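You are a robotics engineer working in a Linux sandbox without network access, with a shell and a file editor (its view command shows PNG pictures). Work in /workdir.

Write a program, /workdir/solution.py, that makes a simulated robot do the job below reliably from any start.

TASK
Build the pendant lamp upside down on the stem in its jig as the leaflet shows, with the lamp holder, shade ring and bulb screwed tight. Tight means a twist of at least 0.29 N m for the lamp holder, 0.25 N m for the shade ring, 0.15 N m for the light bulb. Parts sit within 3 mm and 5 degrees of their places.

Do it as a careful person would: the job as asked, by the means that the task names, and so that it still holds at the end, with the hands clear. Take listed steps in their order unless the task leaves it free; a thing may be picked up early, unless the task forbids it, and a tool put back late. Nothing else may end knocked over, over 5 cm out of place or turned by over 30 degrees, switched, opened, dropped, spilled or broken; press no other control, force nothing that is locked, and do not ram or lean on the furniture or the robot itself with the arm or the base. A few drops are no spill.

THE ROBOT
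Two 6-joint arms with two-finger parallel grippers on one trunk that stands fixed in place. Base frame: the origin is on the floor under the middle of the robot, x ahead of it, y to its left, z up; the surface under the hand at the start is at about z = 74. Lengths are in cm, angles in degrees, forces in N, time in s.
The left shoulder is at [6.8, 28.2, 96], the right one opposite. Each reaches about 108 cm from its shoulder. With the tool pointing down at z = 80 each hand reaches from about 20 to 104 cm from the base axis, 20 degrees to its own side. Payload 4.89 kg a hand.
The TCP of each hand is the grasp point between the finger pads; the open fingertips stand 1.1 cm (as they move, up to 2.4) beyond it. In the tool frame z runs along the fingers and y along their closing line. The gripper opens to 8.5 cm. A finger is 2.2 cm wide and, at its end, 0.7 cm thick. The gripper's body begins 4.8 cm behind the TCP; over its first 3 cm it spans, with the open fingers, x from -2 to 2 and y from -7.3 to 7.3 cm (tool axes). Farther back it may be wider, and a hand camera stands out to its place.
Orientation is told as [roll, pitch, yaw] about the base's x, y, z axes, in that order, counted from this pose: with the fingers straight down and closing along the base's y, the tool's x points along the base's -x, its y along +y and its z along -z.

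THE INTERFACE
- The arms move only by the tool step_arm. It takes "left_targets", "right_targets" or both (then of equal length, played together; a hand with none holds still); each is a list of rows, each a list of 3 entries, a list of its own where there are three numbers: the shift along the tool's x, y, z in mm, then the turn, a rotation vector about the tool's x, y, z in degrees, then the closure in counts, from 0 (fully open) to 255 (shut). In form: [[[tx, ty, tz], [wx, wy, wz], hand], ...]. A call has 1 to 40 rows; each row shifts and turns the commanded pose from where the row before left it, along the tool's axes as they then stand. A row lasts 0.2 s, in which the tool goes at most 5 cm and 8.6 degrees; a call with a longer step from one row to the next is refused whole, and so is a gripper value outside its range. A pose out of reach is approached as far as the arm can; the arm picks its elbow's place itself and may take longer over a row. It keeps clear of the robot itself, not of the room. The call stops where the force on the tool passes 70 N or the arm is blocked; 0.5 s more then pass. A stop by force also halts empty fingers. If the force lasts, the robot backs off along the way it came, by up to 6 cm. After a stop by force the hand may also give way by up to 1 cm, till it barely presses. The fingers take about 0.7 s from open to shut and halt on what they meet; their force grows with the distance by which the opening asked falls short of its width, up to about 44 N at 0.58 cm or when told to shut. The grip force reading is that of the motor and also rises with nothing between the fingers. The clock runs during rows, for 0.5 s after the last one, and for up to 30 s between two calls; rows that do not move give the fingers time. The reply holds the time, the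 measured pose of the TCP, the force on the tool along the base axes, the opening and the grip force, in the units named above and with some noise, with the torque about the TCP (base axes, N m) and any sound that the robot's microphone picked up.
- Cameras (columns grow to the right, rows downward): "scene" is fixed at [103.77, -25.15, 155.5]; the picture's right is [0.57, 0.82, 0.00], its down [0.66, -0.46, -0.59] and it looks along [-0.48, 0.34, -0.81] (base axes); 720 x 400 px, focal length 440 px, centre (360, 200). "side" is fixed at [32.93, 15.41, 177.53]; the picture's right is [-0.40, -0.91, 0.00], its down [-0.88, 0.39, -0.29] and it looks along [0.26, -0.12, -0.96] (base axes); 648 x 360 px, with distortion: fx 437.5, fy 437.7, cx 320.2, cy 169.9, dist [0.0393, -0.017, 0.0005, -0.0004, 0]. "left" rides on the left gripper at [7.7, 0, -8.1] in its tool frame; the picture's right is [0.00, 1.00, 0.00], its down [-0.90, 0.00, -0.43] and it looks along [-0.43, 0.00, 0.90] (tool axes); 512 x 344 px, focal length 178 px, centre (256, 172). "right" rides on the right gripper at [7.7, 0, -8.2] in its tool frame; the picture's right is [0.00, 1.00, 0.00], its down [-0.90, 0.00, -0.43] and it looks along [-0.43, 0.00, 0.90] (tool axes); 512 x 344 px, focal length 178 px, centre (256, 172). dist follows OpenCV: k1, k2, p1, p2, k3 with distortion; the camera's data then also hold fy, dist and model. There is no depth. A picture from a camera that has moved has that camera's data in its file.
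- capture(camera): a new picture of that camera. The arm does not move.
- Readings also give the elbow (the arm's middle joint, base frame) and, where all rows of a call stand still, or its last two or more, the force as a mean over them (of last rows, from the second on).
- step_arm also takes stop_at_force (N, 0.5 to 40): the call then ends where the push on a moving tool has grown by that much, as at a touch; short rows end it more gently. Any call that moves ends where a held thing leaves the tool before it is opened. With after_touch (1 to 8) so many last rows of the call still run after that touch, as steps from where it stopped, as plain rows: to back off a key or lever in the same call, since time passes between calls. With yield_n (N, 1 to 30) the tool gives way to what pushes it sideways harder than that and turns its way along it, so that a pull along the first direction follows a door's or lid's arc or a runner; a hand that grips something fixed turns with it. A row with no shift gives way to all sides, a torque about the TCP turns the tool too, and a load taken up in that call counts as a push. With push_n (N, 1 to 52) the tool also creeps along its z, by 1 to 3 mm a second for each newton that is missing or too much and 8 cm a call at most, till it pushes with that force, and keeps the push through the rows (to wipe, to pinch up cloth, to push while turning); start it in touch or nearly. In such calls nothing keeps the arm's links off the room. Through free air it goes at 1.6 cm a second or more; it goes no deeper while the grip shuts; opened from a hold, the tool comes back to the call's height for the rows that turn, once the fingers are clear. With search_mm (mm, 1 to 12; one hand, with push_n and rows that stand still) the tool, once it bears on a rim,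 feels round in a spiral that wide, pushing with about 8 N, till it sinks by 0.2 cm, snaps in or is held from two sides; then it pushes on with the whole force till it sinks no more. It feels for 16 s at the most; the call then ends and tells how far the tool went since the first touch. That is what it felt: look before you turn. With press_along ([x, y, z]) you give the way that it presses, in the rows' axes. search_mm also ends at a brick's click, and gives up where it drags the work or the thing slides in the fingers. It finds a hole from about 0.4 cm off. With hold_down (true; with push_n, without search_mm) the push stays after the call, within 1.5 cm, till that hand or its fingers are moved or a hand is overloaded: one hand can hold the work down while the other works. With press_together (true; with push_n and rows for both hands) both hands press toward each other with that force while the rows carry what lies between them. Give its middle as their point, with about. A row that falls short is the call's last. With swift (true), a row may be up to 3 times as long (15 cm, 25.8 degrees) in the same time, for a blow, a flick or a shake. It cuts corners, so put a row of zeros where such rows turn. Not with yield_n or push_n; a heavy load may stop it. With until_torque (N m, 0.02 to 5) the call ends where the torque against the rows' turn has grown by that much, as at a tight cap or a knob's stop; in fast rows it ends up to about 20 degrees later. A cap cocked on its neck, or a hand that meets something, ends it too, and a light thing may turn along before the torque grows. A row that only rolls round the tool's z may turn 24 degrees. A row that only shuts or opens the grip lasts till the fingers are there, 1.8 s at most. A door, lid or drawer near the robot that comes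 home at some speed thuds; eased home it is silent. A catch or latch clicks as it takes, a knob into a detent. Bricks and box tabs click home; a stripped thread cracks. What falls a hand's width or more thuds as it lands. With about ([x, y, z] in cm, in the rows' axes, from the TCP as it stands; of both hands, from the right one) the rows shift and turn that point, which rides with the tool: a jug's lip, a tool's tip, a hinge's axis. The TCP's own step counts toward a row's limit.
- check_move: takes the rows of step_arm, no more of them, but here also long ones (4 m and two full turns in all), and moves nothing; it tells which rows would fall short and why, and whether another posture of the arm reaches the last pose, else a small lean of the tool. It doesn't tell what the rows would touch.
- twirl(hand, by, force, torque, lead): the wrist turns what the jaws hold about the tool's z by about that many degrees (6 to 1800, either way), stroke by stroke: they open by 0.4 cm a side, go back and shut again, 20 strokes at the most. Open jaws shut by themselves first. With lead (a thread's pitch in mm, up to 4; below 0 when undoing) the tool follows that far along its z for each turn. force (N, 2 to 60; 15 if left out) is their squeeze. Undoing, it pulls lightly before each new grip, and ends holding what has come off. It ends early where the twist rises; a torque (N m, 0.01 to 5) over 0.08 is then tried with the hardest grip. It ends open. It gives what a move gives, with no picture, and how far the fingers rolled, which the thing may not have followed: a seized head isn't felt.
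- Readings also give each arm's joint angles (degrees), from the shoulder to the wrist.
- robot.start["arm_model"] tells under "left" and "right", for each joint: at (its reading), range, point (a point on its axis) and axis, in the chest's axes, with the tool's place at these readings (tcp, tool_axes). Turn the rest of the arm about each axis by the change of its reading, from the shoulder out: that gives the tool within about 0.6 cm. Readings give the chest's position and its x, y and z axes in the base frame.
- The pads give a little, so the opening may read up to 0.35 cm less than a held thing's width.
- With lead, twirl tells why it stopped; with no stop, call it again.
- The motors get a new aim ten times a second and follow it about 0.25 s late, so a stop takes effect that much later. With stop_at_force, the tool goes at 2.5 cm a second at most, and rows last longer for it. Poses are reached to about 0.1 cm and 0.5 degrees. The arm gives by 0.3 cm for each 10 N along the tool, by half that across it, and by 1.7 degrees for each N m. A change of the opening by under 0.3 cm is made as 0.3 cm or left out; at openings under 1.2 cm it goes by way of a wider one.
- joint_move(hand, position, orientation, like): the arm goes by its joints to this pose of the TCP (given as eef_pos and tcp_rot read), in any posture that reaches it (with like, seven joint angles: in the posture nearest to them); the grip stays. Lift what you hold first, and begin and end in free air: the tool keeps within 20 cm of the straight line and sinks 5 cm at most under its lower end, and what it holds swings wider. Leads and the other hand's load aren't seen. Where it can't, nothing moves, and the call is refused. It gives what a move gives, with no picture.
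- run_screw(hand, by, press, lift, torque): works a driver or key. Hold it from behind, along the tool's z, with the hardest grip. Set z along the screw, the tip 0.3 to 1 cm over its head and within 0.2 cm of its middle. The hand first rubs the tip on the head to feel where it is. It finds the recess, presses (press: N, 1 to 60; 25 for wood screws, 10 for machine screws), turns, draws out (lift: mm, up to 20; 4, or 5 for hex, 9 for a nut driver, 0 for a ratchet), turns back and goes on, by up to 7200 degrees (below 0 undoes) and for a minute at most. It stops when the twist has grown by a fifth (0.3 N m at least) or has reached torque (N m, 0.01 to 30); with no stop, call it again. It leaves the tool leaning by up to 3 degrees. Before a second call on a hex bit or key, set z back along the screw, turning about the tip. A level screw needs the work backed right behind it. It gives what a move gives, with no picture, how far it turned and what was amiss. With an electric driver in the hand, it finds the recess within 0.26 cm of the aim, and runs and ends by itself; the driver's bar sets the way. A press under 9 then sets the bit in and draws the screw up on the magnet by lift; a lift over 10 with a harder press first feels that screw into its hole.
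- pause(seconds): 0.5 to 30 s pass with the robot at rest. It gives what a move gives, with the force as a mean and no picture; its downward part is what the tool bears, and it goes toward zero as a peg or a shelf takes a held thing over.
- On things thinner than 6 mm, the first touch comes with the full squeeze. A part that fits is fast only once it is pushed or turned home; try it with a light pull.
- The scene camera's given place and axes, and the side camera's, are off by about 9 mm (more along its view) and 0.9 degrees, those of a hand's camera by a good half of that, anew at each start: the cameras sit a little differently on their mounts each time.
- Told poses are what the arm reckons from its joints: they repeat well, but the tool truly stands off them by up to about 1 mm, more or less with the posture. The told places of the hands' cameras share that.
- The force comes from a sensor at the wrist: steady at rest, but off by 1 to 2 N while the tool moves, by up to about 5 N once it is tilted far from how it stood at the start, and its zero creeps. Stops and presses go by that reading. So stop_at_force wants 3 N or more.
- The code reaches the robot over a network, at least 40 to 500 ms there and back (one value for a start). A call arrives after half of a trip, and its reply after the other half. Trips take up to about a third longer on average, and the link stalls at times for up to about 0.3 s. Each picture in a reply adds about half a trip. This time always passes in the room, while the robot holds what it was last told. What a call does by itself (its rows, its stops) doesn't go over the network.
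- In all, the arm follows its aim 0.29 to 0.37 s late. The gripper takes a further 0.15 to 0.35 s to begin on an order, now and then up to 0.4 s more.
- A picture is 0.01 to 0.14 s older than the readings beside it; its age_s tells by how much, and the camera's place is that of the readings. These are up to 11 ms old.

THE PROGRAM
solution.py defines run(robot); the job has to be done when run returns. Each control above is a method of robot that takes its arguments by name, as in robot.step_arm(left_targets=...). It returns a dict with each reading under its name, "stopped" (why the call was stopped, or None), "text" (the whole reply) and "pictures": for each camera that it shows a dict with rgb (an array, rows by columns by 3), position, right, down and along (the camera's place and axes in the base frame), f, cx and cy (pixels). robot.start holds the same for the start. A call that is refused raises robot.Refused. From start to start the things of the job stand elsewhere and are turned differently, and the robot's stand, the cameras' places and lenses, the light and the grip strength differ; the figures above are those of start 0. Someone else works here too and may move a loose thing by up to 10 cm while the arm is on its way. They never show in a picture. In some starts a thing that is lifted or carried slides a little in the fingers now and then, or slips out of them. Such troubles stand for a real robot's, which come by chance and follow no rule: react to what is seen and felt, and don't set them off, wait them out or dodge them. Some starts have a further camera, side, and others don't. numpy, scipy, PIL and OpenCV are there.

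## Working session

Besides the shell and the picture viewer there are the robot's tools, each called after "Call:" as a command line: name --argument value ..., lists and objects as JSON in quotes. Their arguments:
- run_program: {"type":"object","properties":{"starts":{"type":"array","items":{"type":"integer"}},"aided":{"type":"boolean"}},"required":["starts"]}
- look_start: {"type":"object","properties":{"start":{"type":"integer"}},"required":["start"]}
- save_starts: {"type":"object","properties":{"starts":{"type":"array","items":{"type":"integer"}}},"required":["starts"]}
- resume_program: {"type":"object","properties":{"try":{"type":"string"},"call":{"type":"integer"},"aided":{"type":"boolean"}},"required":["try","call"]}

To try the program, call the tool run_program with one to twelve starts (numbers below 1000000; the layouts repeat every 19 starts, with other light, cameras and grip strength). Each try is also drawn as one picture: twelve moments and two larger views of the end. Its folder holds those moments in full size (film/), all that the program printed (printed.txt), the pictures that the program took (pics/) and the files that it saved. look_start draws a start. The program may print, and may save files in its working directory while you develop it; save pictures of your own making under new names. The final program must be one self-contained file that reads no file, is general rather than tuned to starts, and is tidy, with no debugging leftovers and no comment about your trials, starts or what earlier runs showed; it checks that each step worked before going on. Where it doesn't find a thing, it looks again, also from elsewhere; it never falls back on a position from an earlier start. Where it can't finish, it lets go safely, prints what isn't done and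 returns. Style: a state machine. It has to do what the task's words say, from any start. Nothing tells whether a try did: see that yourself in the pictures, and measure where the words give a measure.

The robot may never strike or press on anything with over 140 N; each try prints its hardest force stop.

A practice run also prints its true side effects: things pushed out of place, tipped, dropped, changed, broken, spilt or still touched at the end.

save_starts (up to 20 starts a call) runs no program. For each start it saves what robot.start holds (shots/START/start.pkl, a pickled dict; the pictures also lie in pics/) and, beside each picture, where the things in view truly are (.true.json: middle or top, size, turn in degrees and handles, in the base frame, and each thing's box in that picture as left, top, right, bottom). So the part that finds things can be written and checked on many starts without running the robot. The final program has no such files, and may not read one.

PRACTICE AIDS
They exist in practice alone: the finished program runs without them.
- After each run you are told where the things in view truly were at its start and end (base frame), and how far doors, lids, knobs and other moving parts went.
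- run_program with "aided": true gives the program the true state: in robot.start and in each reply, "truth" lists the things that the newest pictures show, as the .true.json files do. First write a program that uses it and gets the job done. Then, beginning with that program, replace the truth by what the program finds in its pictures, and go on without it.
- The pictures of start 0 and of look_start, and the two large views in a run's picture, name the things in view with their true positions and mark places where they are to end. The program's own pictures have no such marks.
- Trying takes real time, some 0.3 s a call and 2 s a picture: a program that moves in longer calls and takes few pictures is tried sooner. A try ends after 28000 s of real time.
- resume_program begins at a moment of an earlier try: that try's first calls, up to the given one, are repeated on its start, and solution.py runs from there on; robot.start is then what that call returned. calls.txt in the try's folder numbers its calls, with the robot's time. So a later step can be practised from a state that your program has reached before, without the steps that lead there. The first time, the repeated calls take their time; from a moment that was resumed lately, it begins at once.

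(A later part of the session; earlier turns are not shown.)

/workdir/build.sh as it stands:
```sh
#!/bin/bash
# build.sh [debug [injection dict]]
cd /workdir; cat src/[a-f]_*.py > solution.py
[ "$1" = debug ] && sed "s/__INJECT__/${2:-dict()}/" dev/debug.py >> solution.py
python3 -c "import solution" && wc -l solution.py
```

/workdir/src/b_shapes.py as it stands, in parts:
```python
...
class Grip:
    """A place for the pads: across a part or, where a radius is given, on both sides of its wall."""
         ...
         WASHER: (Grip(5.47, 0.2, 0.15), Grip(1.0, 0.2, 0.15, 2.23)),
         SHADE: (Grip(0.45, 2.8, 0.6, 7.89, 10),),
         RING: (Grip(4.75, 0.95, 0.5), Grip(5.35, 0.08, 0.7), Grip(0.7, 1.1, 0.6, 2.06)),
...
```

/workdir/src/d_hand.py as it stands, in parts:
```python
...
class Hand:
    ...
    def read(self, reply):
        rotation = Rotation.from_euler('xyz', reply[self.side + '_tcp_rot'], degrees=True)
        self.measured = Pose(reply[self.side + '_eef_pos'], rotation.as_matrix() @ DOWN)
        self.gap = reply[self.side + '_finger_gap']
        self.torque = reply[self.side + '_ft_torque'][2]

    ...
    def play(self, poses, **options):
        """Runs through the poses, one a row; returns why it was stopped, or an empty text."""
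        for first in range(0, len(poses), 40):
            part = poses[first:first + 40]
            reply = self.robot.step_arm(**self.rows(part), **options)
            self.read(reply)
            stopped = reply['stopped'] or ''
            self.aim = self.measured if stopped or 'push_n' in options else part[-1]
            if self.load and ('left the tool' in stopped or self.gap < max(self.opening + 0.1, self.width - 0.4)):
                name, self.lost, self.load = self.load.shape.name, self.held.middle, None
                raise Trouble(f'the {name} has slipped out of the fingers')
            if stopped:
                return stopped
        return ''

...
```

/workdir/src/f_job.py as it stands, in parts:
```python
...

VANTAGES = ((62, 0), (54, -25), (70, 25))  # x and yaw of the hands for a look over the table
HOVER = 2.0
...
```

```bash
cd /workdir && for s in 39 8; do echo == $s; grep -v "^   found" runs/022_start$s/log.txt | awk '/stop_at_force.: 6/{getline; print "  grip", $8,$9,$10, $NF} /LOAD|BORNE False|>>>|left the tool/{print substr($0,1,170)}' | sed 's/  */ /g' | cut -c1-150; done
```

```text
== 39
>>> depth 1.1 lean 14
 grip [-14.0, -0.3, -17.8] g0.70/22
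 LOAD [ 0.27 -7.17 4.64] moved [0.21 0.24 0.38] 2.7 ERR [-0.06 -0.02 -0.04] truetilt 3
 LOAD [ 0.27 -7.17 4.64] moved [ 0. -0. -0.] 0.1 ERR [-0. 0. 0.03] truetilt 3
>>> depth 0.0 lean 10
 grip [-9.8, -0.2, 52.1] g0.52/21
 LOAD [-0.2 -7.4 5.07] moved [-0.22 0.21 0.3 ] 2.1 ERR [ 0.02 -0.04 -0.03] truetilt 2
 LOAD [-0.2 -7.4 5.08] moved [-0. 0.01 0.01] 0.1 ERR [ 0.05 -0.05 0.02] truetilt 3
>>> depth 1.1 lean 14
 grip [-14.4, -0.1, -18.5] g0.70/22
 LOAD [ 0.21 -7.14 4.66] moved [0.12 0.24 0.4 ] 2.8 ERR [-0.03 -0.02 -0.02] truetilt 3
 LOAD [ 0.21 -7.15 4.66] moved [ 0. -0. -0.] 0.1 ERR [-0.04 0. 0.12] truetilt 3
>>> depth 1.5 lean 18
 grip [-18.2, 0.0, -62.1] g0.67/22
 LOAD [ 0.07 -6.94 5.2 ] moved [0.05 0.23 0.81] 3.2 ERR [-0.26 -0.15 -0.19] truetilt 5
 LOAD [ 0.06 -6.94 5.2 ] moved [-0.01 -0. -0. ] 0.0 ERR [-0.24 -0.18 -0.21] truetilt 5
>>> depth 0.0 lean 10
 grip [-9.7, 0.4, 9.9] g0.30/18
 LOAD [ 0.89 -7.35 6.09] moved [0.92 0.27 1.32] 4.9 ERR [-0.17 -0.56 0.13] truetilt 10
 LOAD [ 0.68 -7.12 6.91] moved [-0.21 0.23 0.81] 4.0 ERR [ 0.01 -0.46 -0.47] truetilt 10
>>> depth 1.1 lean 10
 grip [-10.1, -0.3, 48.6] g0.85/22
 LOAD [ 0.13 -7.46 4.88] moved [0.08 0.12 1.18] 4.3 ERR [ 0.2 -0.32 -0.16] truetilt 8
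 LOAD [ 0.02 -7.29 4.49] moved [-0.11 0.17 -0.39] 1.9 ERR [-0.05 0.02 -0.03] truetilt 5
>>> depth 1.5 lean 18
 grip [-18.3, 0.1, -7.3] g0.85/22
 LOAD [-0.32 -6.81 4.96] moved [-0.26 0.36 0.51] 4.0 ERR [-0.01 -0.04 -0.01] truetilt 5
 LOAD [-0.01 -7.02 4.83] moved [ 0.31 -0.21 -0.13] 5.5 ERR [-0.06 0.06 -0.02] truetilt 5
>>> depth 0.3 lean 10
 grip [-9.7, 0.1, -13.5] g0.30/18
 LOAD [-0.4 -7.43 4.52] moved [-0.43 0.18 0.09] 0.6 ERR [-0.01 0.04 -0.01] truetilt 0
 LOAD [-0.41 -7.43 4.52] moved [-0.01 0. 0. ] 0.0 ERR [ 0.02 -0.01 0.04] truetilt 1
>>> depth 1.1 lean 18
 grip [-18.0, 0.1, 57.7] g0.55/21
 LOAD [ 0.6 -7.06 4.71] moved [ 0.62 0.13 -0.04] 0.5 ERR [-0.04 -0.01 -0.03] truetilt 0
 LOAD [ 0.59 -7.05 4.72] moved [-0.01 0.01 0.01] 0.1 ERR [-0.02 0.04 -0.02] truetilt 1
>>> depth 1.5 lean 22
 grip [-22.4, -0.3, -11.0] g0.78/22
 LOAD [-0.35 -6.74 5. ] moved [-0.26 0.17 0.09] 0.9 ERR [-0.05 0.01 -0.03] truetilt 1
 LOAD [-0.34 -6.74 5.01] moved [0.01 0. 0.01] 0.1 ERR [ 0. -0.02 0.05] truetilt 1
>>> depth 0.85 lean 12
 grip [-12.0, -0.2, 41.6] g0.48/20
 LOAD [-0.49 -7.38 4.22] moved [-0.44 0.13 -0.02] 0.1 ERR [ 0.03 0.01 -0.09] truetilt 0
 LOAD [-0.49 -7.38 4.23] moved [0. 0. 0.01] 0.1 ERR [-0. 0.01 -0.03] truetilt 0
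>>> depth 1.1 lean 14
 grip [-14.2, -0.2, -29.8] g0.70/22
 LOAD [-0.29 -7.11 4.69] moved [-0.24 0.28 0.45] 3.3 ERR [0. 0.02 0. ] truetilt 4
 LOAD [-0.29 -7.12 4.69] moved [ 0. -0. -0.] 0.0 ERR [0.03 0. 0.04] truetilt 4
>>> depth 1.5 lean 18
 grip [-18.5, 0.1, 14.4] g0.63/22
 LOAD [ 0.07 -6.79 4.9 ] moved [0.06 0.37 0.41] 3.4 ERR [-0. -0.03 0.02] truetilt 4
 LOAD [ 0.07 -6.78 4.9 ] moved [-0.01 0. 0.01] 0.0 ERR [ 0. -0.03 -0.05] truetilt 4
>>> Not built in: spacer, cup, lamp holder, washer, shade, washer, shade ring, bulb
== 8
>>> depth 1.1 lean 14
 grip [-14.1, -0.3, -18.1] g0.65/27
 LOAD [-0.21 -7.26 4.4 ] moved [-0.23 0.14 0.03] 0.6 ERR [ 0.02 0.06 -0. ] truetilt 1
 LOAD [-0.21 -7.27 4.4 ] moved [-0. -0. -0.] 0.0 ERR [-0.03 0.02 0.05] truetilt 1
>>> depth 0.0 lean 10
 grip [-9.8, -0.1, 51.8] g0.29/24
 LOAD [-0.14 -7.3 5.18] moved [-0.09 0.31 0.39] 2.7 ERR [-0.03 0.01 -0.02] truetilt 3
 LOAD [-0.14 -7.3 5.18] moved [0.01 0. 0. ] 0.1 ERR [-0.04 -0.08 0.1 ] truetilt 3
>>> depth 1.1 lean 14
 grip [-14.4, 0.1, -18.4] g0.65/28
 LOAD [-0.56 -7.06 4.69] moved [-0.56 0.33 0.41] 3.4 ERR [-0.05 0.03 -0.04] truetilt 4
 LOAD [-0.55 -7.06 4.68] moved [ 0. -0.01 -0.01] 0.1 ERR [0.02 0.02 0.02] truetilt 4
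>>> depth 1.5 lean 18
 grip [-18.5, 0.1, -62.1] g0.86/27
>>> PICK: the fingers did not close on the shade
>>> depth 0.0 lean 10
 grip [-9.5, 0.0, 9.9] g0.29/24
 LOAD [-0.59 -7.33 5.07] moved [-0.5 0.3 0.34] 2.4 ERR [-0.03 -0.04 -0.01] truetilt 2
 LOAD [-0.59 -7.34 5.07] moved [ 0. -0. -0.] 0.1 ERR [ 0. -0.04 0.09] truetilt 3
>>> depth 1.1 lean 10
 grip [-10.1, 0.0, 48.3] g0.72/28
 LOAD [ 0.01 -7.36 4.52] moved [0.05 0.23 0.73] 3.8 ERR [ 0.09 -0.05 -0.1 ] truetilt 5
 LOAD [ 0. -7.36 4.52] moved [-0. -0. -0.] 0.1 ERR [ 0.09 -0.1 -0.04] truetilt 5
>>> depth 1.5 lean 18
 grip [-18.5, 0.2, -7.1] g0.83/28
 LOAD [-0.24 -6.85 4.87] moved [-0.16 0.31 0.38] 3.1 ERR [-0.01 0.03 -0.03] truetilt 4
 LOAD [-0.23 -6.85 4.86] moved [ 0. -0. -0.01] 0.1 ERR [-0.06 0.02 0.06] truetilt 4
>>> depth 0.3 lean 10
 grip [-9.9, 0.2, -14.1] g0.29/23
 LOAD [-0.15 -7.44 4.5 ] moved [-0.15 0.16 0.02] 0.3 ERR [ 0.01 -0.02 -0.03] truetilt 0
 LOAD [-0.15 -7.45 4.49] moved [-0. -0.01 -0.01] 0.1 ERR [ 0.04 -0.04 0.08] truetilt 0
>>> depth 1.1 lean 18
 grip [-17.9, 0.2, 58.0] g0.50/26
 LOAD [ 0.61 -7.06 4.66] moved [ 0.51 0.15 -0.04] 0.3 ERR [-0.06 0.02 -0. ] truetilt 0
 LOAD [ 0.8 -7.07 4.63] moved [ 0.19 -0.01 -0.03] 2.2 ERR [-0.05 0.02 0.02] truetilt 2
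>>> depth 1.5 lean 22
 grip [-22.0, -0.1, -10.7] g0.76/28
 LOAD [-0.16 -6.85 4.84] moved [-0.16 0.09 -0.04] 0.9 ERR [0.01 0.04 0.04] truetilt 1
 LOAD [-0.17 -6.85 4.84] moved [-0. 0. 0.] 0.0 ERR [0. 0.03 0.02] truetilt 1
>>> depth 0.85 lean 12
 grip [-11.7, 0.0, 41.5] g0.58/27
 LOAD [-0.26 -7.45 4.03] moved [-0.17 0.08 -0.12] 1.2 ERR [0.01 0.04 0.05] truetilt 1
 LOAD [-0.26 -7.45 4.04] moved [-0. 0. 0.] 0.0 ERR [ 0.01 0.07 -0.03] truetilt 1
>>> depth 1.1 lean 14
 grip [-14.2, -0.2, -29.6] g0.72/28
 LOAD [ 0.1 -7.2 4.51] moved [0.09 0.2 0.19] 1.8 ERR [-0.03 -0.01 0. ] truetilt 2
 LOAD [ 0.1 -7.21 4.51] moved [ 0. -0. -0.01] 0.1 ERR [-0.03 -0.01 -0.01] truetilt 2
>>> depth 1.5 lean 18
 grip [-18.2, -0.4, 14.0] g0.79/28
 LOAD [-0.39 -7.02 5.22] moved [-0.28 0.15 0.81] 3.5 ERR [ 0.14 -0.25 -0.17] truetilt 5
 LOAD [-0.39 -7.02 5.22] moved [0. 0. 0.] 0.0 ERR [ 0.14 -0.25 -0.21] truetilt 5
 BORNE False 1 shade mid [66.42 25.66 75.8 ] axis [-0.01 0.01 1. ] tilt 0.4 m0.87 moved [-0.14 0.4 -0.01] ERR [ 0.15 -0.45 0.01] truetilt 0
 BORNE False 3 shade mid [66.4 25.69 75.8 ] axis [-0. 0. 1.] tilt 0.2 m0.88 moved [-0.15 0.44 -0.01] ERR [ 0.15 -0.45 0.01] truetilt 0
>>> INSPECT: the shade is not where it was put
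 BORNE False 4 cup mid [46.42 0.87 75.01] axis [ 0. -0. 1.] tilt 0.0 m0.00 moved [0. 0. 0.] ERR [ 0.02 -0.03 0.01] truetilt 0
>>> Not built in: spacer, cup, lamp holder, washer, shade, washer, shade ring, bulb
```

```bash
cd /workdir && grep -n -B24 -A40 "BORNE False 4 cup" runs/022_start8/log.txt | grep -v "   #" | cut -c1-200; grep found runs/022_start8/log.txt
```

```text
486-   LOOK 86
489-   LOOK 87
490-   BORNE False 3 shade mid [66.4  25.69 75.8 ] axis [-0.  0.  1.] tilt 0.2 m0.88 moved [-0.15  0.44 -0.01]  ERR [ 0.15 -0.45  0.01] truetilt 0
491->>> INSPECT: the shade is not where it was put
492-== recover (call 334, 532s, step 0)
493-== survey (call 334, 532s, step 0)
497-   LOOK 88
500-   LOOK 89
505-   LOOK 90
508-   LOOK 91
509:   BORNE False 4 cup mid [46.42  0.87 75.01] axis [ 0. -0.  1.] tilt 0.0 m0.00 moved [0. 0. 0.]  ERR [ 0.02 -0.03  0.01] truetilt 0
510-== search (call 349, 554s, step 0)
511-   STRAY cup [ 61.82 -14.52  79.21]
514-   LOOK 92
517-   LOOK 93
520-   LOOK 94
521-   NEAR 1 [ 61.82 -14.52  79.21] None  cpu 4.4
522-   STRAY cup [47.46 -1.11 76.35] [ 61.9  -14.59  79.32]
526-   LOOK 95
529-   LOOK 96
532-   LOOK 97
533-   NEAR 2 [47.46 -1.11 76.35] cup mid [46.48  0.9  75.  ] axis [0.01 0.   1.  ] tilt 0.4 m0.80  ERR [ 0.08 -0.   -0.  ] truetilt 0 cpu 4.9
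534-   TRACKED cup mid [46.47  0.9  75.01] axis [0. 0. 1.] tilt 0.0 m0.80  ERR [ 0.07 -0.    0.01] truetilt 0
535-   STRAY shade [68.11 25.44 78.63] [ 83.36 -29.38  79.55] [79.85 53.33 82.66] [ 84.1  -16.15  81.93] [63.04 24.06 84.7 ] [61.31 27.99 76.91]
540-   LOOK 98
543-   LOOK 99
546-   LOOK 100
547-   NEAR 3 [68.11 25.44 78.63] shade mid [66.4  25.68 75.79] axis [-0. -0.  1.] tilt 0.2 m0.87  ERR [ 0.   -0.02 -0.01] truetilt 0 cpu 8.2
548-   TRACKED shade mid [66.4  25.68 75.8 ] axis [-0. -0.  1.] tilt 0.1 m0.87  ERR [ 0.   -0.02 -0.  ] truetilt 0
549-   cpu 24.1
   found jig mid [ 62.03 -14.96  77.79] axis [-0. -0.  1.] tilt 0.0 m1.00
   found bulb stand mid [ 62.58 -44.96  74.88] axis [-0.  0.  1.] tilt 0.0 m0.78
   found rails mid [ 51.58 -38.52  74.41] axis [-0. -0.  1.] tilt 0.0 m0.75
   found shade mid [64.57 23.44 75.81] axis [0. 0. 1.] tilt 0.0 m0.76
   found lamp holder mid [48.36 23.55 77.01] axis [ 0. -0.  1.] tilt 0.0 m0.74
   found cup mid [46.42  0.87 75.01] axis [ 0. -0.  1.] tilt 0.0 m0.77
   found shade ring mid [ 47.62 -10.08  74.76] axis [0. 0. 1.] tilt 0.0 m0.65
   found washer mid [ 51.59 -40.22  74.96] axis [-0.03 -0.01  1.  ] tilt 1.9 m0.89
   found washer mid [ 60.37 -37.7   74.21] axis [ 0. -0.  1.] tilt 0.0 m0.87
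   found spacer mid [ 50.58 -22.34  74.91] axis [-0.  0.  1.] tilt 0.0 m0.72
   found bulb mid [ 74.17 -25.78  75.95] axis [-0.93 -0.31  0.18] tilt 79.7 m0.67
```

```bash
cd /workdir && python3 - <<'E'
def sub(f,a,b,n=1):
    s=open(f).read(); assert s.count(a)>=1,(f,a); open(f,'w').write(s.replace(a,b,n))
A,B,C,D,E_,F='src/a_geometry.py','src/b_shapes.py','src/c_vision.py','src/d_hand.py','src/e_plan.py','src/f_job.py'
sub(B,"Grip(0.45, 2.8, 0.6, 7.89, 10)","Grip(0.6, 2.8, 1.1, 7.78, 18)")
sub(D,"self.width - 0.4)","self.width - 0.5)")
sub(F,"((62, 0), (54, -25), (70, 25))","((62, 0), (55, -25), (62, 25))")
E
cd dev && OMP_NUM_THREADS=1 python3 t8.py | grep "^shade [N0]"; cd .. && ./build.sh debug "dict({'spacer':1,'cup':1,'lamp holder':1,'washer':1,'shade':1,'shade ring':1,'bulb':1},before=(2,10))"
```

```text
shade None 12 0.1s slants 18 21 widths {0.6} best (array([ 0.  , -7.09,  4.72]), 3.24)
shade 0 238 0.3s slants 18 62 widths {0.6} best (array([ 0.  , -7.09,  4.72]), 0.1296)
1587 solution.py
```

Call:
run_program --starts '[2,4,5,7,9,10]' --aided true

```text
start 2: the program ran to its end; ended at 2299 s after 1056 calls; force stops 0; side effects: pd holder on the floor; picture: runs/023_start2/film.png
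truly, at the start (base frame, cm): brass spacer middle [67.5, -7.2, 74.9], turned 71.0 degrees; brass cup middle [44.7, 31.7, 75.0], turned 86.0 degrees; fibre washer middle [61.1, -16.0, 74.2], turned -91.0 degrees; fibre washer middle [51.5, -22.1, 75.0], turned -96.0 degrees; glass shade middle [64.8, 24.1, 75.8], turned 163.0 degrees; lamp holder middle [56.4, 45.3, 77.0], turned 152.0 degrees; shade ring middle [48.0, 6.3, 74.7], turned -86.0 degrees; light bulb middle [71.2, -19.0, 75.9], turned 120.0 degrees; pendant leaflet middle [91.0, 13.5, 87.3], turned -85.0 degrees
truly, at the end (base frame, cm): brass spacer middle [62.0, 5.0, 79.5], turned -113.0 degrees; brass cup middle [62.0, 5.0, 81.4], turned 56.0 degrees; fibre washer middle [61.1, -16.0, 74.2], turned -91.0 degrees; fibre washer middle [51.5, -22.1, 75.0], turned -96.0 degrees; glass shade middle [64.8, 24.1, 75.8], turned 163.0 degrees; lamp holder middle [-15.1, 90.9, 2.4], turned -120.0 degrees; shade ring middle [48.1, 6.1, 74.7], turned -86.0 degrees; light bulb middle [71.2, -19.0, 75.9], turned 120.0 degrees
MOUNT: the spacer has slipped out of the fingers
MOUNT: the cup has slipped out of the fingers
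MOUNT: the lamp holder has slipped out of the fingers
SEARCH: the lamp holder is not to be found
SEARCH: the lamp holder is not to be found
CHOOSE: no way is seen to take the lamp holder
CHOOSE: no way is seen to take the lamp holder
CHOOSE: no way is seen to take the lamp holder
CHOOSE: no way is seen to take the lamp holder
CHOOSE: no way is seen to take the lamp holder
CHOOSE: no way is seen to take the lamp holder
CHOOSE: no way is seen to take the lamp holder
Not built in: lamp holder, washer, shade, washer, shade ring, bulb

start 4: the program ran to its end; ended at 1895 s after 1042 calls; force stops 0; side effects: none; picture: runs/023_start4/film.png
truly, at the start (base frame, cm): brass spacer middle [60.5, 39.5, 74.9], turned 101.0 degrees; brass cup middle [48.2, 2.8, 75.0], turned -19.0 degrees; fibre washer middle [60.8, -18.6, 74.2], turned -102.0 degrees; fibre washer middle [53.5, -29.7, 74.9], turned -94.0 degrees; glass shade middle [63.9, 21.8, 75.8], turned 59.0 degrees; lamp holder middle [46.3, 21.7, 77.0], turned 22.0 degrees; shade ring middle [45.0, -9.2, 74.7], turned 44.0 degrees; light bulb middle [70.2, -38.9, 75.9], turned 29.0 degrees; pendant leaflet middle [91.9, 13.2, 87.3], turned -92.0 degrees
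truly, at the end (base frame, cm): brass spacer middle [62.1, 0.0, 79.5], turned -96.0 degrees; brass cup middle [62.0, 0.0, 81.4], turned -27.0 degrees; fibre washer middle [61.9, -0.1, 83.3], turned 81.0 degrees; fibre washer middle [62.0, -0.1, 84.0], turned 40.0 degrees; glass shade middle [62.2, -0.1, 85.3], turned 70.0 degrees; lamp holder middle [62.0, 0.0, 83.7], turned -119.0 degrees; shade ring middle [62.0, 0.0, 84.9], turned -116.0 degrees; light bulb middle [64.1, 3.6, 85.9], turned -116.0 degrees
MOUNT: the spacer has slipped out of the fingers
MOUNT: the cup has slipped out of the fingers
PICK: the cup is no longer where it was
MOUNT: the lamp holder has slipped out of the fingers
MOUNT: the washer has slipped out of the fingers
PICK: the shade is no longer where it was
MOUNT: the shade has slipped out of the fingers
MOUNT: the washer has slipped out of the fingers
MOUNT: the shade ring has slipped out of the fingers
PICK: the fingers did not close on the shade ring
MOUNT: the bulb has slipped out of the fingers
CHOOSE: no way is seen to take the bulb
CHOOSE: no way is seen to take the bulb
CHOOSE: no way is seen to take the bulb
CHOOSE: no way is seen to take the bulb
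CHOOSE: no way is seen to take the bulb
CHOOSE: no way is seen to take the bulb
CHOOSE: no way is seen to take the bulb
CHOOSE: no way is seen to take the bulb
CHOOSE: no way is seen to take the bulb
Not built in: bulb

start 5: the program ran to its end; ended at 1175 s after 572 calls; force stops 0; side effects: pd cup on the floor; picture: runs/023_start5/film.png
truly, at the start (base frame, cm): brass spacer middle [49.2, 28.7, 74.9], turned -162.0 degrees; brass cup middle [47.8, -14.5, 75.0], turned -114.0 degrees; fibre washer middle [64.4, -20.2, 74.2], turned -103.0 degrees; fibre washer middle [52.0, -37.5, 74.8], turned -85.0 degrees; glass shade middle [49.5, 7.0, 75.8], turned -49.0 degrees; lamp holder middle [71.2, 8.3, 77.0], turned 99.0 degrees; shade ring middle [44.0, -31.7, 74.7], turned -20.0 degrees; light bulb middle [72.9, -30.0, 75.9], turned 52.0 degrees
truly, at the end (base frame, cm): brass spacer middle [62.0, -5.0, 79.5], turned -160.0 degrees; brass cup middle [9195.4, -145.9, 2.9], turned 176.0 degrees; fibre washer middle [64.4, -20.2, 74.2], turned -103.0 degrees; fibre washer middle [52.0, -37.5, 74.8], turned -85.0 degrees; glass shade middle [49.5, 7.0, 75.8], turned -49.0 degrees; lamp holder middle [71.2, 8.3, 77.0], turned 99.0 degrees; shade ring middle [44.0, -31.7, 74.7], turned -20.0 degrees; light bulb middle [72.9, -30.0, 75.9], turned 52.0 degrees
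MOUNT: the spacer has slipped out of the fingers
MOUNT: the cup has slipped out of the fingers
SEARCH: the cup is not to be found
SEARCH: the cup is not to be found
CHOOSE: no way is seen to take the cup
CHOOSE: no way is seen to take the cup
CHOOSE: no way is seen to take the cup
CHOOSE: no way is seen to take the cup
CHOOSE: no way is seen to take the cup
CHOOSE: no way is seen to take the cup
CHOOSE: no way is seen to take the cup
Not built in: cup, lamp holder, washer, shade, washer, shade ring, bulb

start 7: the program ran to its end; ended at 2825 s after 1448 calls; force stops 0; side effects: none; picture: runs/023_start7/film.png
truly, at the start (base frame, cm): brass spacer middle [54.6, -16.9, 74.9], turned -111.0 degrees; brass cup middle [50.2, -9.0, 75.0], turned -146.0 degrees; fibre washer middle [51.4, -24.6, 75.0], turned -91.0 degrees; fibre washer middle [53.3, -38.5, 74.7], turned -66.0 degrees; glass shade middle [66.6, 16.1, 75.8], turned -144.0 degrees; lamp holder middle [53.4, 33.8, 77.0], turned 103.0 degrees; shade ring middle [62.1, -21.0, 74.7], turned 74.0 degrees; light bulb middle [75.4, -18.5, 75.9], turned -20.0 degrees; pendant leaflet middle [92.6, -6.1, 87.3], turned -89.0 degrees
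truly, at the end (base frame, cm): brass spacer middle [62.0, -5.0, 79.5], turned -37.0 degrees; brass cup middle [62.0, -5.0, 81.4], turned 128.0 degrees; fibre washer middle [62.0, -4.9, 83.3], turned -77.0 degrees; fibre washer middle [62.0, -5.0, 84.0], turned -74.0 degrees; glass shade middle [61.9, -5.0, 85.3], turned -129.0 degrees; lamp holder middle [62.0, -5.0, 83.7], turned -19.0 degrees; shade ring middle [62.2, -8.5, 86.3], turned 173.0 degrees; light bulb middle [62.5, -35.1, 78.3], turned -140.0 degrees
MOUNT: the spacer has slipped out of the fingers
MOUNT: the cup has slipped out of the fingers
PICK: the cup is no longer where it was
MOUNT: the lamp holder has slipped out of the fingers
MOUNT: the washer has slipped out of the fingers
MOUNT: the shade has slipped out of the fingers
MOUNT: the washer has slipped out of the fingers
MOUNT: the shade ring has slipped out of the fingers
SEARCH: the shade ring is not to be found
SEARCH: the shade ring is not to be found
CHOOSE: no way is seen to take the shade ring
CHOOSE: no way is seen to take the shade ring
CHOOSE: no way is seen to take the shade ring
CHOOSE: no way is seen to take the shade ring
CHOOSE: no way is seen to take the shade ring
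CHOOSE: no way is seen to take the shade ring
PICK: the shade ring is no longer where it was
Not built in: shade ring, bulb

start 9: the program ran to its end; ended at 1863 s after 979 calls; force stops 0; side effects: none; picture: runs/023_start9/film.png
truly, at the start (base frame, cm): brass spacer middle [61.2, 24.6, 74.9], turned -145.0 degrees; brass cup middle [50.7, 14.3, 75.0], turned -5.0 degrees; fibre washer middle [49.3, -6.8, 74.2], turned -58.0 degrees; fibre washer middle [52.0, -25.9, 74.9], turned -83.0 degrees; glass shade middle [59.3, 42.7, 75.8], turned 28.0 degrees; lamp holder middle [72.9, 4.4, 77.0], turned 171.0 degrees; shade ring middle [42.9, -21.2, 74.7], turned -148.0 degrees; light bulb middle [78.2, -29.0, 75.9], turned -3.0 degrees; pendant leaflet middle [88.1, 0.0, 87.3], turned -91.0 degrees
truly, at the end (base frame, cm): brass spacer middle [61.9, 5.0, 79.5], turned -155.0 degrees; brass cup middle [62.0, 5.0, 81.4], turned -3.0 degrees; fibre washer middle [62.1, 5.0, 83.3], turned -64.0 degrees; fibre washer middle [62.0, 5.0, 84.0], turned 61.0 degrees; glass shade middle [62.0, 5.1, 85.3], turned -7.0 degrees; lamp holder middle [62.0, 5.0, 83.7], turned 31.0 degrees; shade ring middle [62.0, 5.0, 84.9], turned -25.0 degrees; light bulb middle [62.1, 0.9, 85.9], turned -90.0 degrees
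MOUNT: the spacer has slipped out of the fingers
PICK: the cup is no longer where it was
MOUNT: the cup has slipped out of the fingers
MOUNT: the lamp holder has slipped out of the fingers
MOUNT: the washer has slipped out of the fingers
MOUNT: the shade has slipped out of the fingers
PICK: the fingers did not close on the washer
MOUNT: the washer has slipped out of the fingers
MOUNT: the shade ring has slipped out of the fingers
MOUNT: the bulb has slipped out of the fingers
CHOOSE: no way is seen to take the bulb
CHOOSE: no way is seen to take the bulb
CHOOSE: no way is seen to take the bulb
CHOOSE: no way is seen to take the bulb
CHOOSE: no way is seen to take the bulb
CHOOSE: no way is seen to take the bulb
CHOOSE: no way is seen to take the bulb
CHOOSE: no way is seen to take the bulb
CHOOSE: no way is seen to take the bulb
Not built in: bulb

start 10: the program ran to its end; ended at 643 s after 366 calls; force stops 0; side effects: none; picture: runs/023_start10/film.png
truly, at the start (base frame, cm): brass spacer middle [63.1, 17.6, 74.9], turned 171.0 degrees; brass cup middle [50.2, 1.9, 75.0], turned -83.0 degrees; fibre washer middle [45.1, -16.4, 74.2], turned -96.0 degrees; fibre washer middle [54.9, -32.0, 74.7], turned -91.0 degrees; glass shade middle [63.2, 32.9, 75.8], turned -4.0 degrees; lamp holder middle [77.4, -5.0, 77.0], turned 162.0 degrees; shade ring middle [62.2, -23.1, 74.7], turned 135.0 degrees; light bulb middle [74.8, -25.7, 75.9], turned 39.0 degrees; safety goggles middle [97.1, -53.9, 77.7], turned -65.0 degrees
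truly, at the end (base frame, cm): brass spacer middle [64.4, -1.6, 78.7], turned -104.0 degrees; brass cup middle [50.2, 1.9, 75.0], turned -83.0 degrees; fibre washer middle [45.1, -16.4, 74.2], turned -96.0 degrees; fibre washer middle [54.9, -32.0, 74.7], turned -91.0 degrees; glass shade middle [63.2, 32.9, 75.8], turned -4.0 degrees; lamp holder middle [77.4, -5.0, 77.0], turned 162.0 degrees; shade ring middle [62.2, -23.1, 74.7], turned 135.0 degrees; light bulb middle [74.8, -25.7, 75.9], turned 39.0 degrees
MOUNT: the spacer has slipped out of the fingers
PICK: the spacer is no longer where it was
PICK: the spacer is no longer where it was
PICK: the fingers did not close on the spacer
PICK: the spacer is no longer where it was
PICK: the fingers did not close on the spacer
PICK: the spacer is no longer where it was
PICK: the spacer is no longer where it was
PICK: the spacer is no longer where it was
Not built in: spacer, cup, lamp holder, washer, shade, washer, shade ring, bulb
```

```bash
cd /workdir; grep -v "^   #\|LOOK\|^==\|found\|cpu [0-9.]*$" runs/023_start10/log.txt | cut -c1-200 | head -50; grep "NEAR\|STRAY" runs/023_start10/log.txt | head -8 | cut -c1-200; echo; awk '/INJECTED DROP of shade ring/{f=1} f' runs/023_start7/log.txt | grep -v "^   #\|LOOK\|^==\|   cpu" | cut -c1-200 | head -60
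```

```text
   jig left [61.94 -4.99 74.06] mount [-0.21 -0.12 -0.82]
   jig right [62.04 -4.98 74.02] mount [ 0.23 -0.2  -0.17]
   ERRAND left spacer mid [63.08 17.59 74.94] axis [ 0. -0.  1.] tilt 0.0 m0.70 MOUNT yaw 0 lean 0 slant 0 width 2.4 open 4.6 cost 0.00/0.00
   REALIGN spacer mid [63.06 17.56 74.94] axis [-0.  0.  1.] tilt 0.0 m0.70  ERR [-0.04 -0.04  0.04] truetilt 0 grasp 0.0
   REALIGN spacer mid [63.05 17.56 74.94] axis [ 0. -0.  1.] tilt 0.0 m0.70  ERR [-0.05 -0.04  0.04] truetilt 0 grasp 0.0
   LOAD [-0.05 -0.01  1.77] moved [-0.03 -0.01 -0.01] 0.9  ERR [-0.03 -0.07  0.03] truetilt 0
   INJECTED DROP of spacer at [63.07 17.53 77.43] -> [61.95, -3.59, 85.71] row 19 of 22
>>> MOUNT: the spacer has slipped out of the fingers
   STRAY spacer [64.78 -2.62 78.57] [61.8  -5.4  79.94]
   TRACKED spacer mid [61.94 -4.96 78.84] axis [ 0.28 -0.93  0.25] tilt 75.5 m0.46  ERR [-2.86 -2.36  0.14] truetilt 0
   ERRAND right spacer mid [61.94 -4.96 78.84] axis [ 0.28 -0.93  0.25] tilt 75.5 m0.46 PUT_DOWN yaw -73 lean 25 slant 50 width 2.4 open 4.6 cost 2.00/4.58
   BORNE False 1 spacer mid [62.33 -5.03 78.84] axis [ 0.25 -0.94  0.24] tilt 75.8 m0.32 moved [-0.01  0.    0.  ]  ERR [-2.47 -2.43  0.14] truetilt 0
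>>> PICK: the spacer is no longer where it was
   STRAY spacer [64.83 -2.6  78.74] [62.2  -4.8  79.33]
   TRACKED spacer mid [61.86 -4.99 78.74] axis [0.46 0.82 0.34] tilt 69.9 m0.46  ERR [-2.94 -2.39  0.04] truetilt 0
      check: right hand would fall short: row 2, 3 (row 2: joint 3 at its end (1 is at the shoulder); short by 2.7 cm and 1
      check: right hand would fall short: row 4, 5, 6 (row 4: joint 3 at its end (1 is at the shoulder); short by 0.4 cm an
   ERRAND left spacer mid [61.86 -4.99 78.74] axis [0.46 0.82 0.34] tilt 69.9 m0.46 MOUNT yaw 61 lean 60 slant 10 width 2.4 open 4.6 cost 2.00/7.86
   REALIGN spacer mid [61.73 -5.43 78.75] axis [0.43 0.83 0.35] tilt 69.6 m0.46  ERR [-3.07 -2.83  0.05] truetilt 0 grasp 8.0
   REALIGN spacer mid [61.7  -5.46 78.71] axis [0.41 0.84 0.36] tilt 69.0 m0.46  ERR [-2.9  -2.66 -0.09] truetilt 5 grasp None
   ERRAND right spacer mid [61.7  -5.46 78.71] axis [0.41 0.84 0.36] tilt 69.0 m0.46 PUT_DOWN yaw 64 lean 19 slant 50 width 2.4 open 4.6 cost 2.00/4.44
   BORNE False 1 spacer mid [62.5  -5.18 78.7 ] axis [0.42 0.85 0.33] tilt 70.9 m0.27 moved [-0.   -0.01 -0.  ]  ERR [-2.   -2.47  0.01] truetilt 0
>>> PICK: the spacer is no longer where it was
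   STRAY spacer [64.54 -2.71 78.73] [62.5  -5.4  79.24]
   TRACKED spacer mid [61.68 -4.87 78.72] axis [0.58 0.67 0.47] tilt 62.2 m0.43  ERR [-2.82 -2.17  0.02] truetilt 0
      check: right hand would fall short: row 2, 3 (row 2: joint 3 at its end (1 is at the shoulder); short by 2.0 cm and 1
   ERRAND left spacer mid [61.68 -4.87 78.72] axis [0.58 0.67 0.47] tilt 62.2 m0.43 MOUNT yaw 49 lean 52 slant 10 width 2.4 open 4.6 cost 2.00/7.17
   REALIGN spacer mid [61.6  -5.31 78.73] axis [0.62 0.62 0.48] tilt 61.3 m0.43  ERR [-2.9  -2.61  0.03] truetilt 0 grasp 7.4
   REALIGN spacer mid [61.61 -5.31 78.71] axis [0.61 0.61 0.51] tilt 59.5 m0.43  ERR [-2.89 -2.61  0.01] truetilt 0 grasp 7.3
>>> PICK: the fingers did not close on the spacer
   STRAY spacer [64.54 -2.67 78.52] [61.8  -5.4  81.34]
   TRACKED spacer mid [61.67 -5.06 78.82] axis [-0.53 -0.81 -0.27] tilt 105.7 m0.47  ERR [-2.83 -2.36  0.12] truetilt 0
   ERRAND right spacer mid [61.67 -5.06 78.82] axis [-0.53 -0.81 -0.27] tilt 105.7 m0.47 PUT_DOWN yaw 57 lean 24 slant 50 width 2.4 open 4.6 cost 2.00/4.40
   BORNE False 1 spacer mid [62.4  -5.08 78.82] axis [-0.58 -0.79 -0.19] tilt 101.1 m0.35 moved [ 0.01 -0.01  0.  ]  ERR [-2.11 -2.37  0.12] truetilt 0
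>>> PICK: the spacer is no longer where it was
   STRAY spacer [64.52 -2.71 78.78] [62.45 -5.22 79.3 ] [65.3  -2.66 76.8 ]
   TRACKED spacer mid [61.83 -4.98 78.77] axis [ 0.41 -0.81  0.42] tilt 65.4 m0.44  ERR [-2.67 -2.28  0.07] truetilt 0
   ERRAND right spacer mid [61.83 -4.98 78.77] axis [ 0.41 -0.81  0.42] tilt 65.4 m0.44 MOUNT yaw -63 lean 55 slant 10 width 2.4 open 4.6 cost 2.00/7.38
   REALIGN spacer mid [61.84 -4.57 78.77] axis [ 0.41 -0.81  0.43] tilt 64.8 m0.44  ERR [-2.66 -1.87  0.07] truetilt 0 grasp 7.4
   REALIGN spacer mid [61.82 -4.54 78.74] axis [ 0.4  -0.8   0.45] tilt 63.4 m0.44  ERR [-2.68 -1.84  0.04] truetilt 0 grasp 7.4
>>> PICK: the fingers did not close on the spacer
   STRAY spacer [64.31 -1.57 78.64] [61.8  -5.2  80.21]
   TRACKED spacer mid [61.93 -5.   78.9 ] axis [-0.21 -0.95 -0.21] tilt 102.3 m0.46  ERR [-2.47 -3.4   0.2 ] truetilt 0
   ERRAND right spacer mid [61.93 -5.   78.9 ] axis [-0.21 -0.95 -0.21] tilt 102.3 m0.46 PUT_DOWN yaw 77 lean 28 slant 50 width 2.4 open 4.6 cost 2.00/4.60
   BORNE False 1 spacer mid [62.71 -5.11 78.9 ] axis [-0.26 -0.95 -0.19] tilt 101.1 m0.22 moved [-0.01  0.   -0.  ]  ERR [-1.69 -3.51  0.2 ] truetilt 0
>>> PICK: the spacer is no longer where it was
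   STRAY spacer [64.36 -1.57 78.55] [61.8 -5.4 80. ]
   TRACKED spacer mid [62.06 -5.1  78.85] axis [ 1.   -0.04  0.08] tilt 85.7 m0.44  ERR [-2.34 -3.5   0.15] truetilt 0
   ERRAND right spacer mid [62.06 -5.1  78.85] axis [ 1.   -0.04  0.08] tilt 85.7 m0.44 PUT_DOWN yaw -2 lean 36 slant 50 width 2.4 open 4.6 cost 2.00/4.73
   REALIGN spacer mid [61.97 -4.93 78.85] axis [ 0.99 -0.04  0.09] tilt 84.7 m0.44  ERR [-2.43 -3.33  0.15] truetilt 0 grasp 4.7
   STRAY spacer [64.78 -2.62 78.57] [61.8  -5.4  79.94]
   NEAR 0 [61.8  -5.4  79.94] spacer mid [61.94 -4.96 78.84] axis [ 0.28 -0.93  0.25] tilt 75.5 m0.46  ERR [-2.86 -2.36  0.14] truetilt 0 cpu 1.6
   STRAY spacer [64.83 -2.6  78.74] [62.2  -4.8  79.33]
   NEAR 1 [62.2  -4.8  79.33] spacer mid [61.86 -4.99 78.74] axis [0.46 0.82 0.34] tilt 69.9 m0.46  ERR [-2.94 -2.39  0.04] truetilt 0 cpu 1.6
   STRAY spacer [64.54 -2.71 78.73] [62.5  -5.4  79.24]
   NEAR 2 [62.5  -5.4  79.24] spacer mid [61.68 -4.87 78.72] axis [0.58 0.67 0.47] tilt 62.2 m0.43  ERR [-2.82 -2.17  0.02] truetilt 0 cpu 1.8
   STRAY spacer [64.54 -2.67 78.52] [61.8  -5.4  81.34]
   NEAR 3 [61.8  -5.4  81.34] spacer mid [61.67 -5.06 78.82] axis [-0.53 -0.81 -0.27] tilt 105.7 m0.47  ERR [-2.83 -2.36  0.12] truetilt 0 cpu 1.9

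   INJECTED DROP of shade ring at [ 62.14 -21.08  77.24] -> [62.05, -8.11, 91.14] row 21 of 26
>>> MOUNT: the shade ring has slipped out of the fingers
   STRAY shade ring [61.51 -7.27 87.16]
   NEAR 8 [61.51 -7.27 87.16] None  cpu 4.4
   STRAY shade ring [39.45 -9.64 88.38] [61.12 -7.2  87.27] [39.44 -5.04 88.98] [ 38.83 -12.8   86.36]
   NEAR 9 [39.45 -9.64 88.38] None  cpu 5.0
   STRAY shade ring [61.23 -7.34 87.04]
   NEAR 10 [62.07 -5.01 85.01] None  cpu 3.7
   STRAY shade ring [61.36 -7.33 87.06] [52.7  56.14 83.27]
   NEAR 11 [52.7  56.14 83.27] None  cpu 4.8
   STRAY shade ring [61.36 -7.33 87.06] [38.67 47.95 88.95]
   NEAR 12 [38.67 47.95 88.95] None  cpu 4.9
   STRAY shade ring [61.36 -7.33 87.06] [39.13 -6.58 88.56] [38.7  -9.23 85.48] [ 38.61 -10.57  87.98]
   NEAR 13 [39.13 -6.58 88.56] None  cpu 5.1
   TRACKED None 
>>> SEARCH: the shade ring is not to be found
   STRAY shade ring [60.61 -7.57 86.67]
   NEAR 14 [60.61 -7.57 86.67] None  cpu 4.6
   STRAY shade ring [60.67 -7.6  86.72] [ 39.03 -11.44  87.76]
   NEAR 15 [ 39.03 -11.44  87.76] None  cpu 5.1
   STRAY shade ring [61.08 -7.49 86.66] [39.19 30.38 89.19] [38.84 26.31 89.68] [ 83.55 -15.2   89.71]
   NEAR 16 [ 83.55 -15.2   89.71] None  cpu 5.2
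   STRAY shade ring [60.94 -7.32 86.87] [39.19 30.38 89.19] [38.84 26.31 89.68]
   NEAR 17 [38.84 26.31 89.68] None  cpu 5.0
   STRAY shade ring [60.89 -7.36 86.86]
   NEAR 18 [62.07 -5.01 85.01] None  cpu 3.7
   STRAY shade ring [61.14 -7.41 86.87]
   NEAR 19 [62.05 -8.11 76.01] None  cpu 1.9
   TRACKED None 
>>> SEARCH: the shade ring is not to be found
   STRAY shade ring [60.59 -7.52 86.78]
   NEAR 20 [60.59 -7.52 86.78] None  cpu 4.7
   STRAY shade ring [ 39.49 -10.25  88.3 ] [61.01 -7.46 87.  ] [39.38 -5.19 89.01] [ 39.75 -12.83  76.43] [ 41.59 -12.45  81.38] [ 43.38 -12.01  88.04]
   NEAR 21 [ 43.38 -12.01  88.04] None  cpu 5.4
   STRAY shade ring [61.36 -7.61 86.75] [63.9 -9.6 85.3]
   NEAR 22 [63.9 -9.6 85.3] None  cpu 4.7
   STRAY shade ring [61.54 -7.62 86.7 ] [ 68.93 -53.08  87.39] [63.86 -9.6  85.33] [38.47 -3.3  88.08] [ 70.42 -55.    85.16]
   NEAR 23 [62.07 -5.01 85.01] None  cpu 3.7
   STRAY shade ring [61.61 -7.59 86.73] [ 69.27 -53.81  86.59] [ 39.05 -10.39  85.45] [ 68.1  -48.31  88.11] [ 70.41 -57.96  85.09] [39.18 -3.99 88.84]
   NEAR 24 [ 39.05 -10.39  85.45] None  cpu 5.0
   STRAY shade ring [61.58 -7.74 86.61] [ 69.28 -53.78  86.59] [ 68.1  -48.31  88.11] [ 70.71 -57.45  84.82] [ 42.09 -52.18  88.98] [38.27 42.57 87.01]
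   NEAR 25 [ 68.1  -48.31  88.11] None  cpu 5.2
   TRACKED None 
>>> CHOOSE: no way is seen to take the shade ring
   STRAY shade ring [61.55 -7.52 86.87]
   NEAR 26 [61.55 -7.52 86.87] None  cpu 4.7
   STRAY shade ring [ 39.73 -10.18  88.08] [61.1  -7.34 87.12] [40.   -5.78 89.16] [ 38.57 -12.62  85.4 ] [ 42.58 -11.44  89.09]
   NEAR 27 [ 42.58 -11.44  89.09] None  cpu 5.3
   STRAY shade ring [61.19 -7.26 87.16] [45.   29.81 89.71]
   NEAR 28 [45.   29.81 89.71] None  cpu 4.7
   STRAY shade ring [61.24 -7.31 87.01]
   NEAR 29 [62.07 -5.01 85.01] None  cpu 3.4
   STRAY shade ring [61.24 -7.36 87.02]
   NEAR 30 [62.05 -8.11 76.01] None  cpu 1.8
   STRAY shade ring [61.17 -7.43 86.96] [65.2  58.99 85.33] [63.9  -9.6  85.51]
   NEAR 31 [63.9  -9.6  85.51] None  cpu 4.5
   TRACKED None 
>>> CHOOSE: no way is seen to take the shade ring
   STRAY shade ring
   NEAR 32 [62.07 -5.01 85.01] None  cpu 2.8
```

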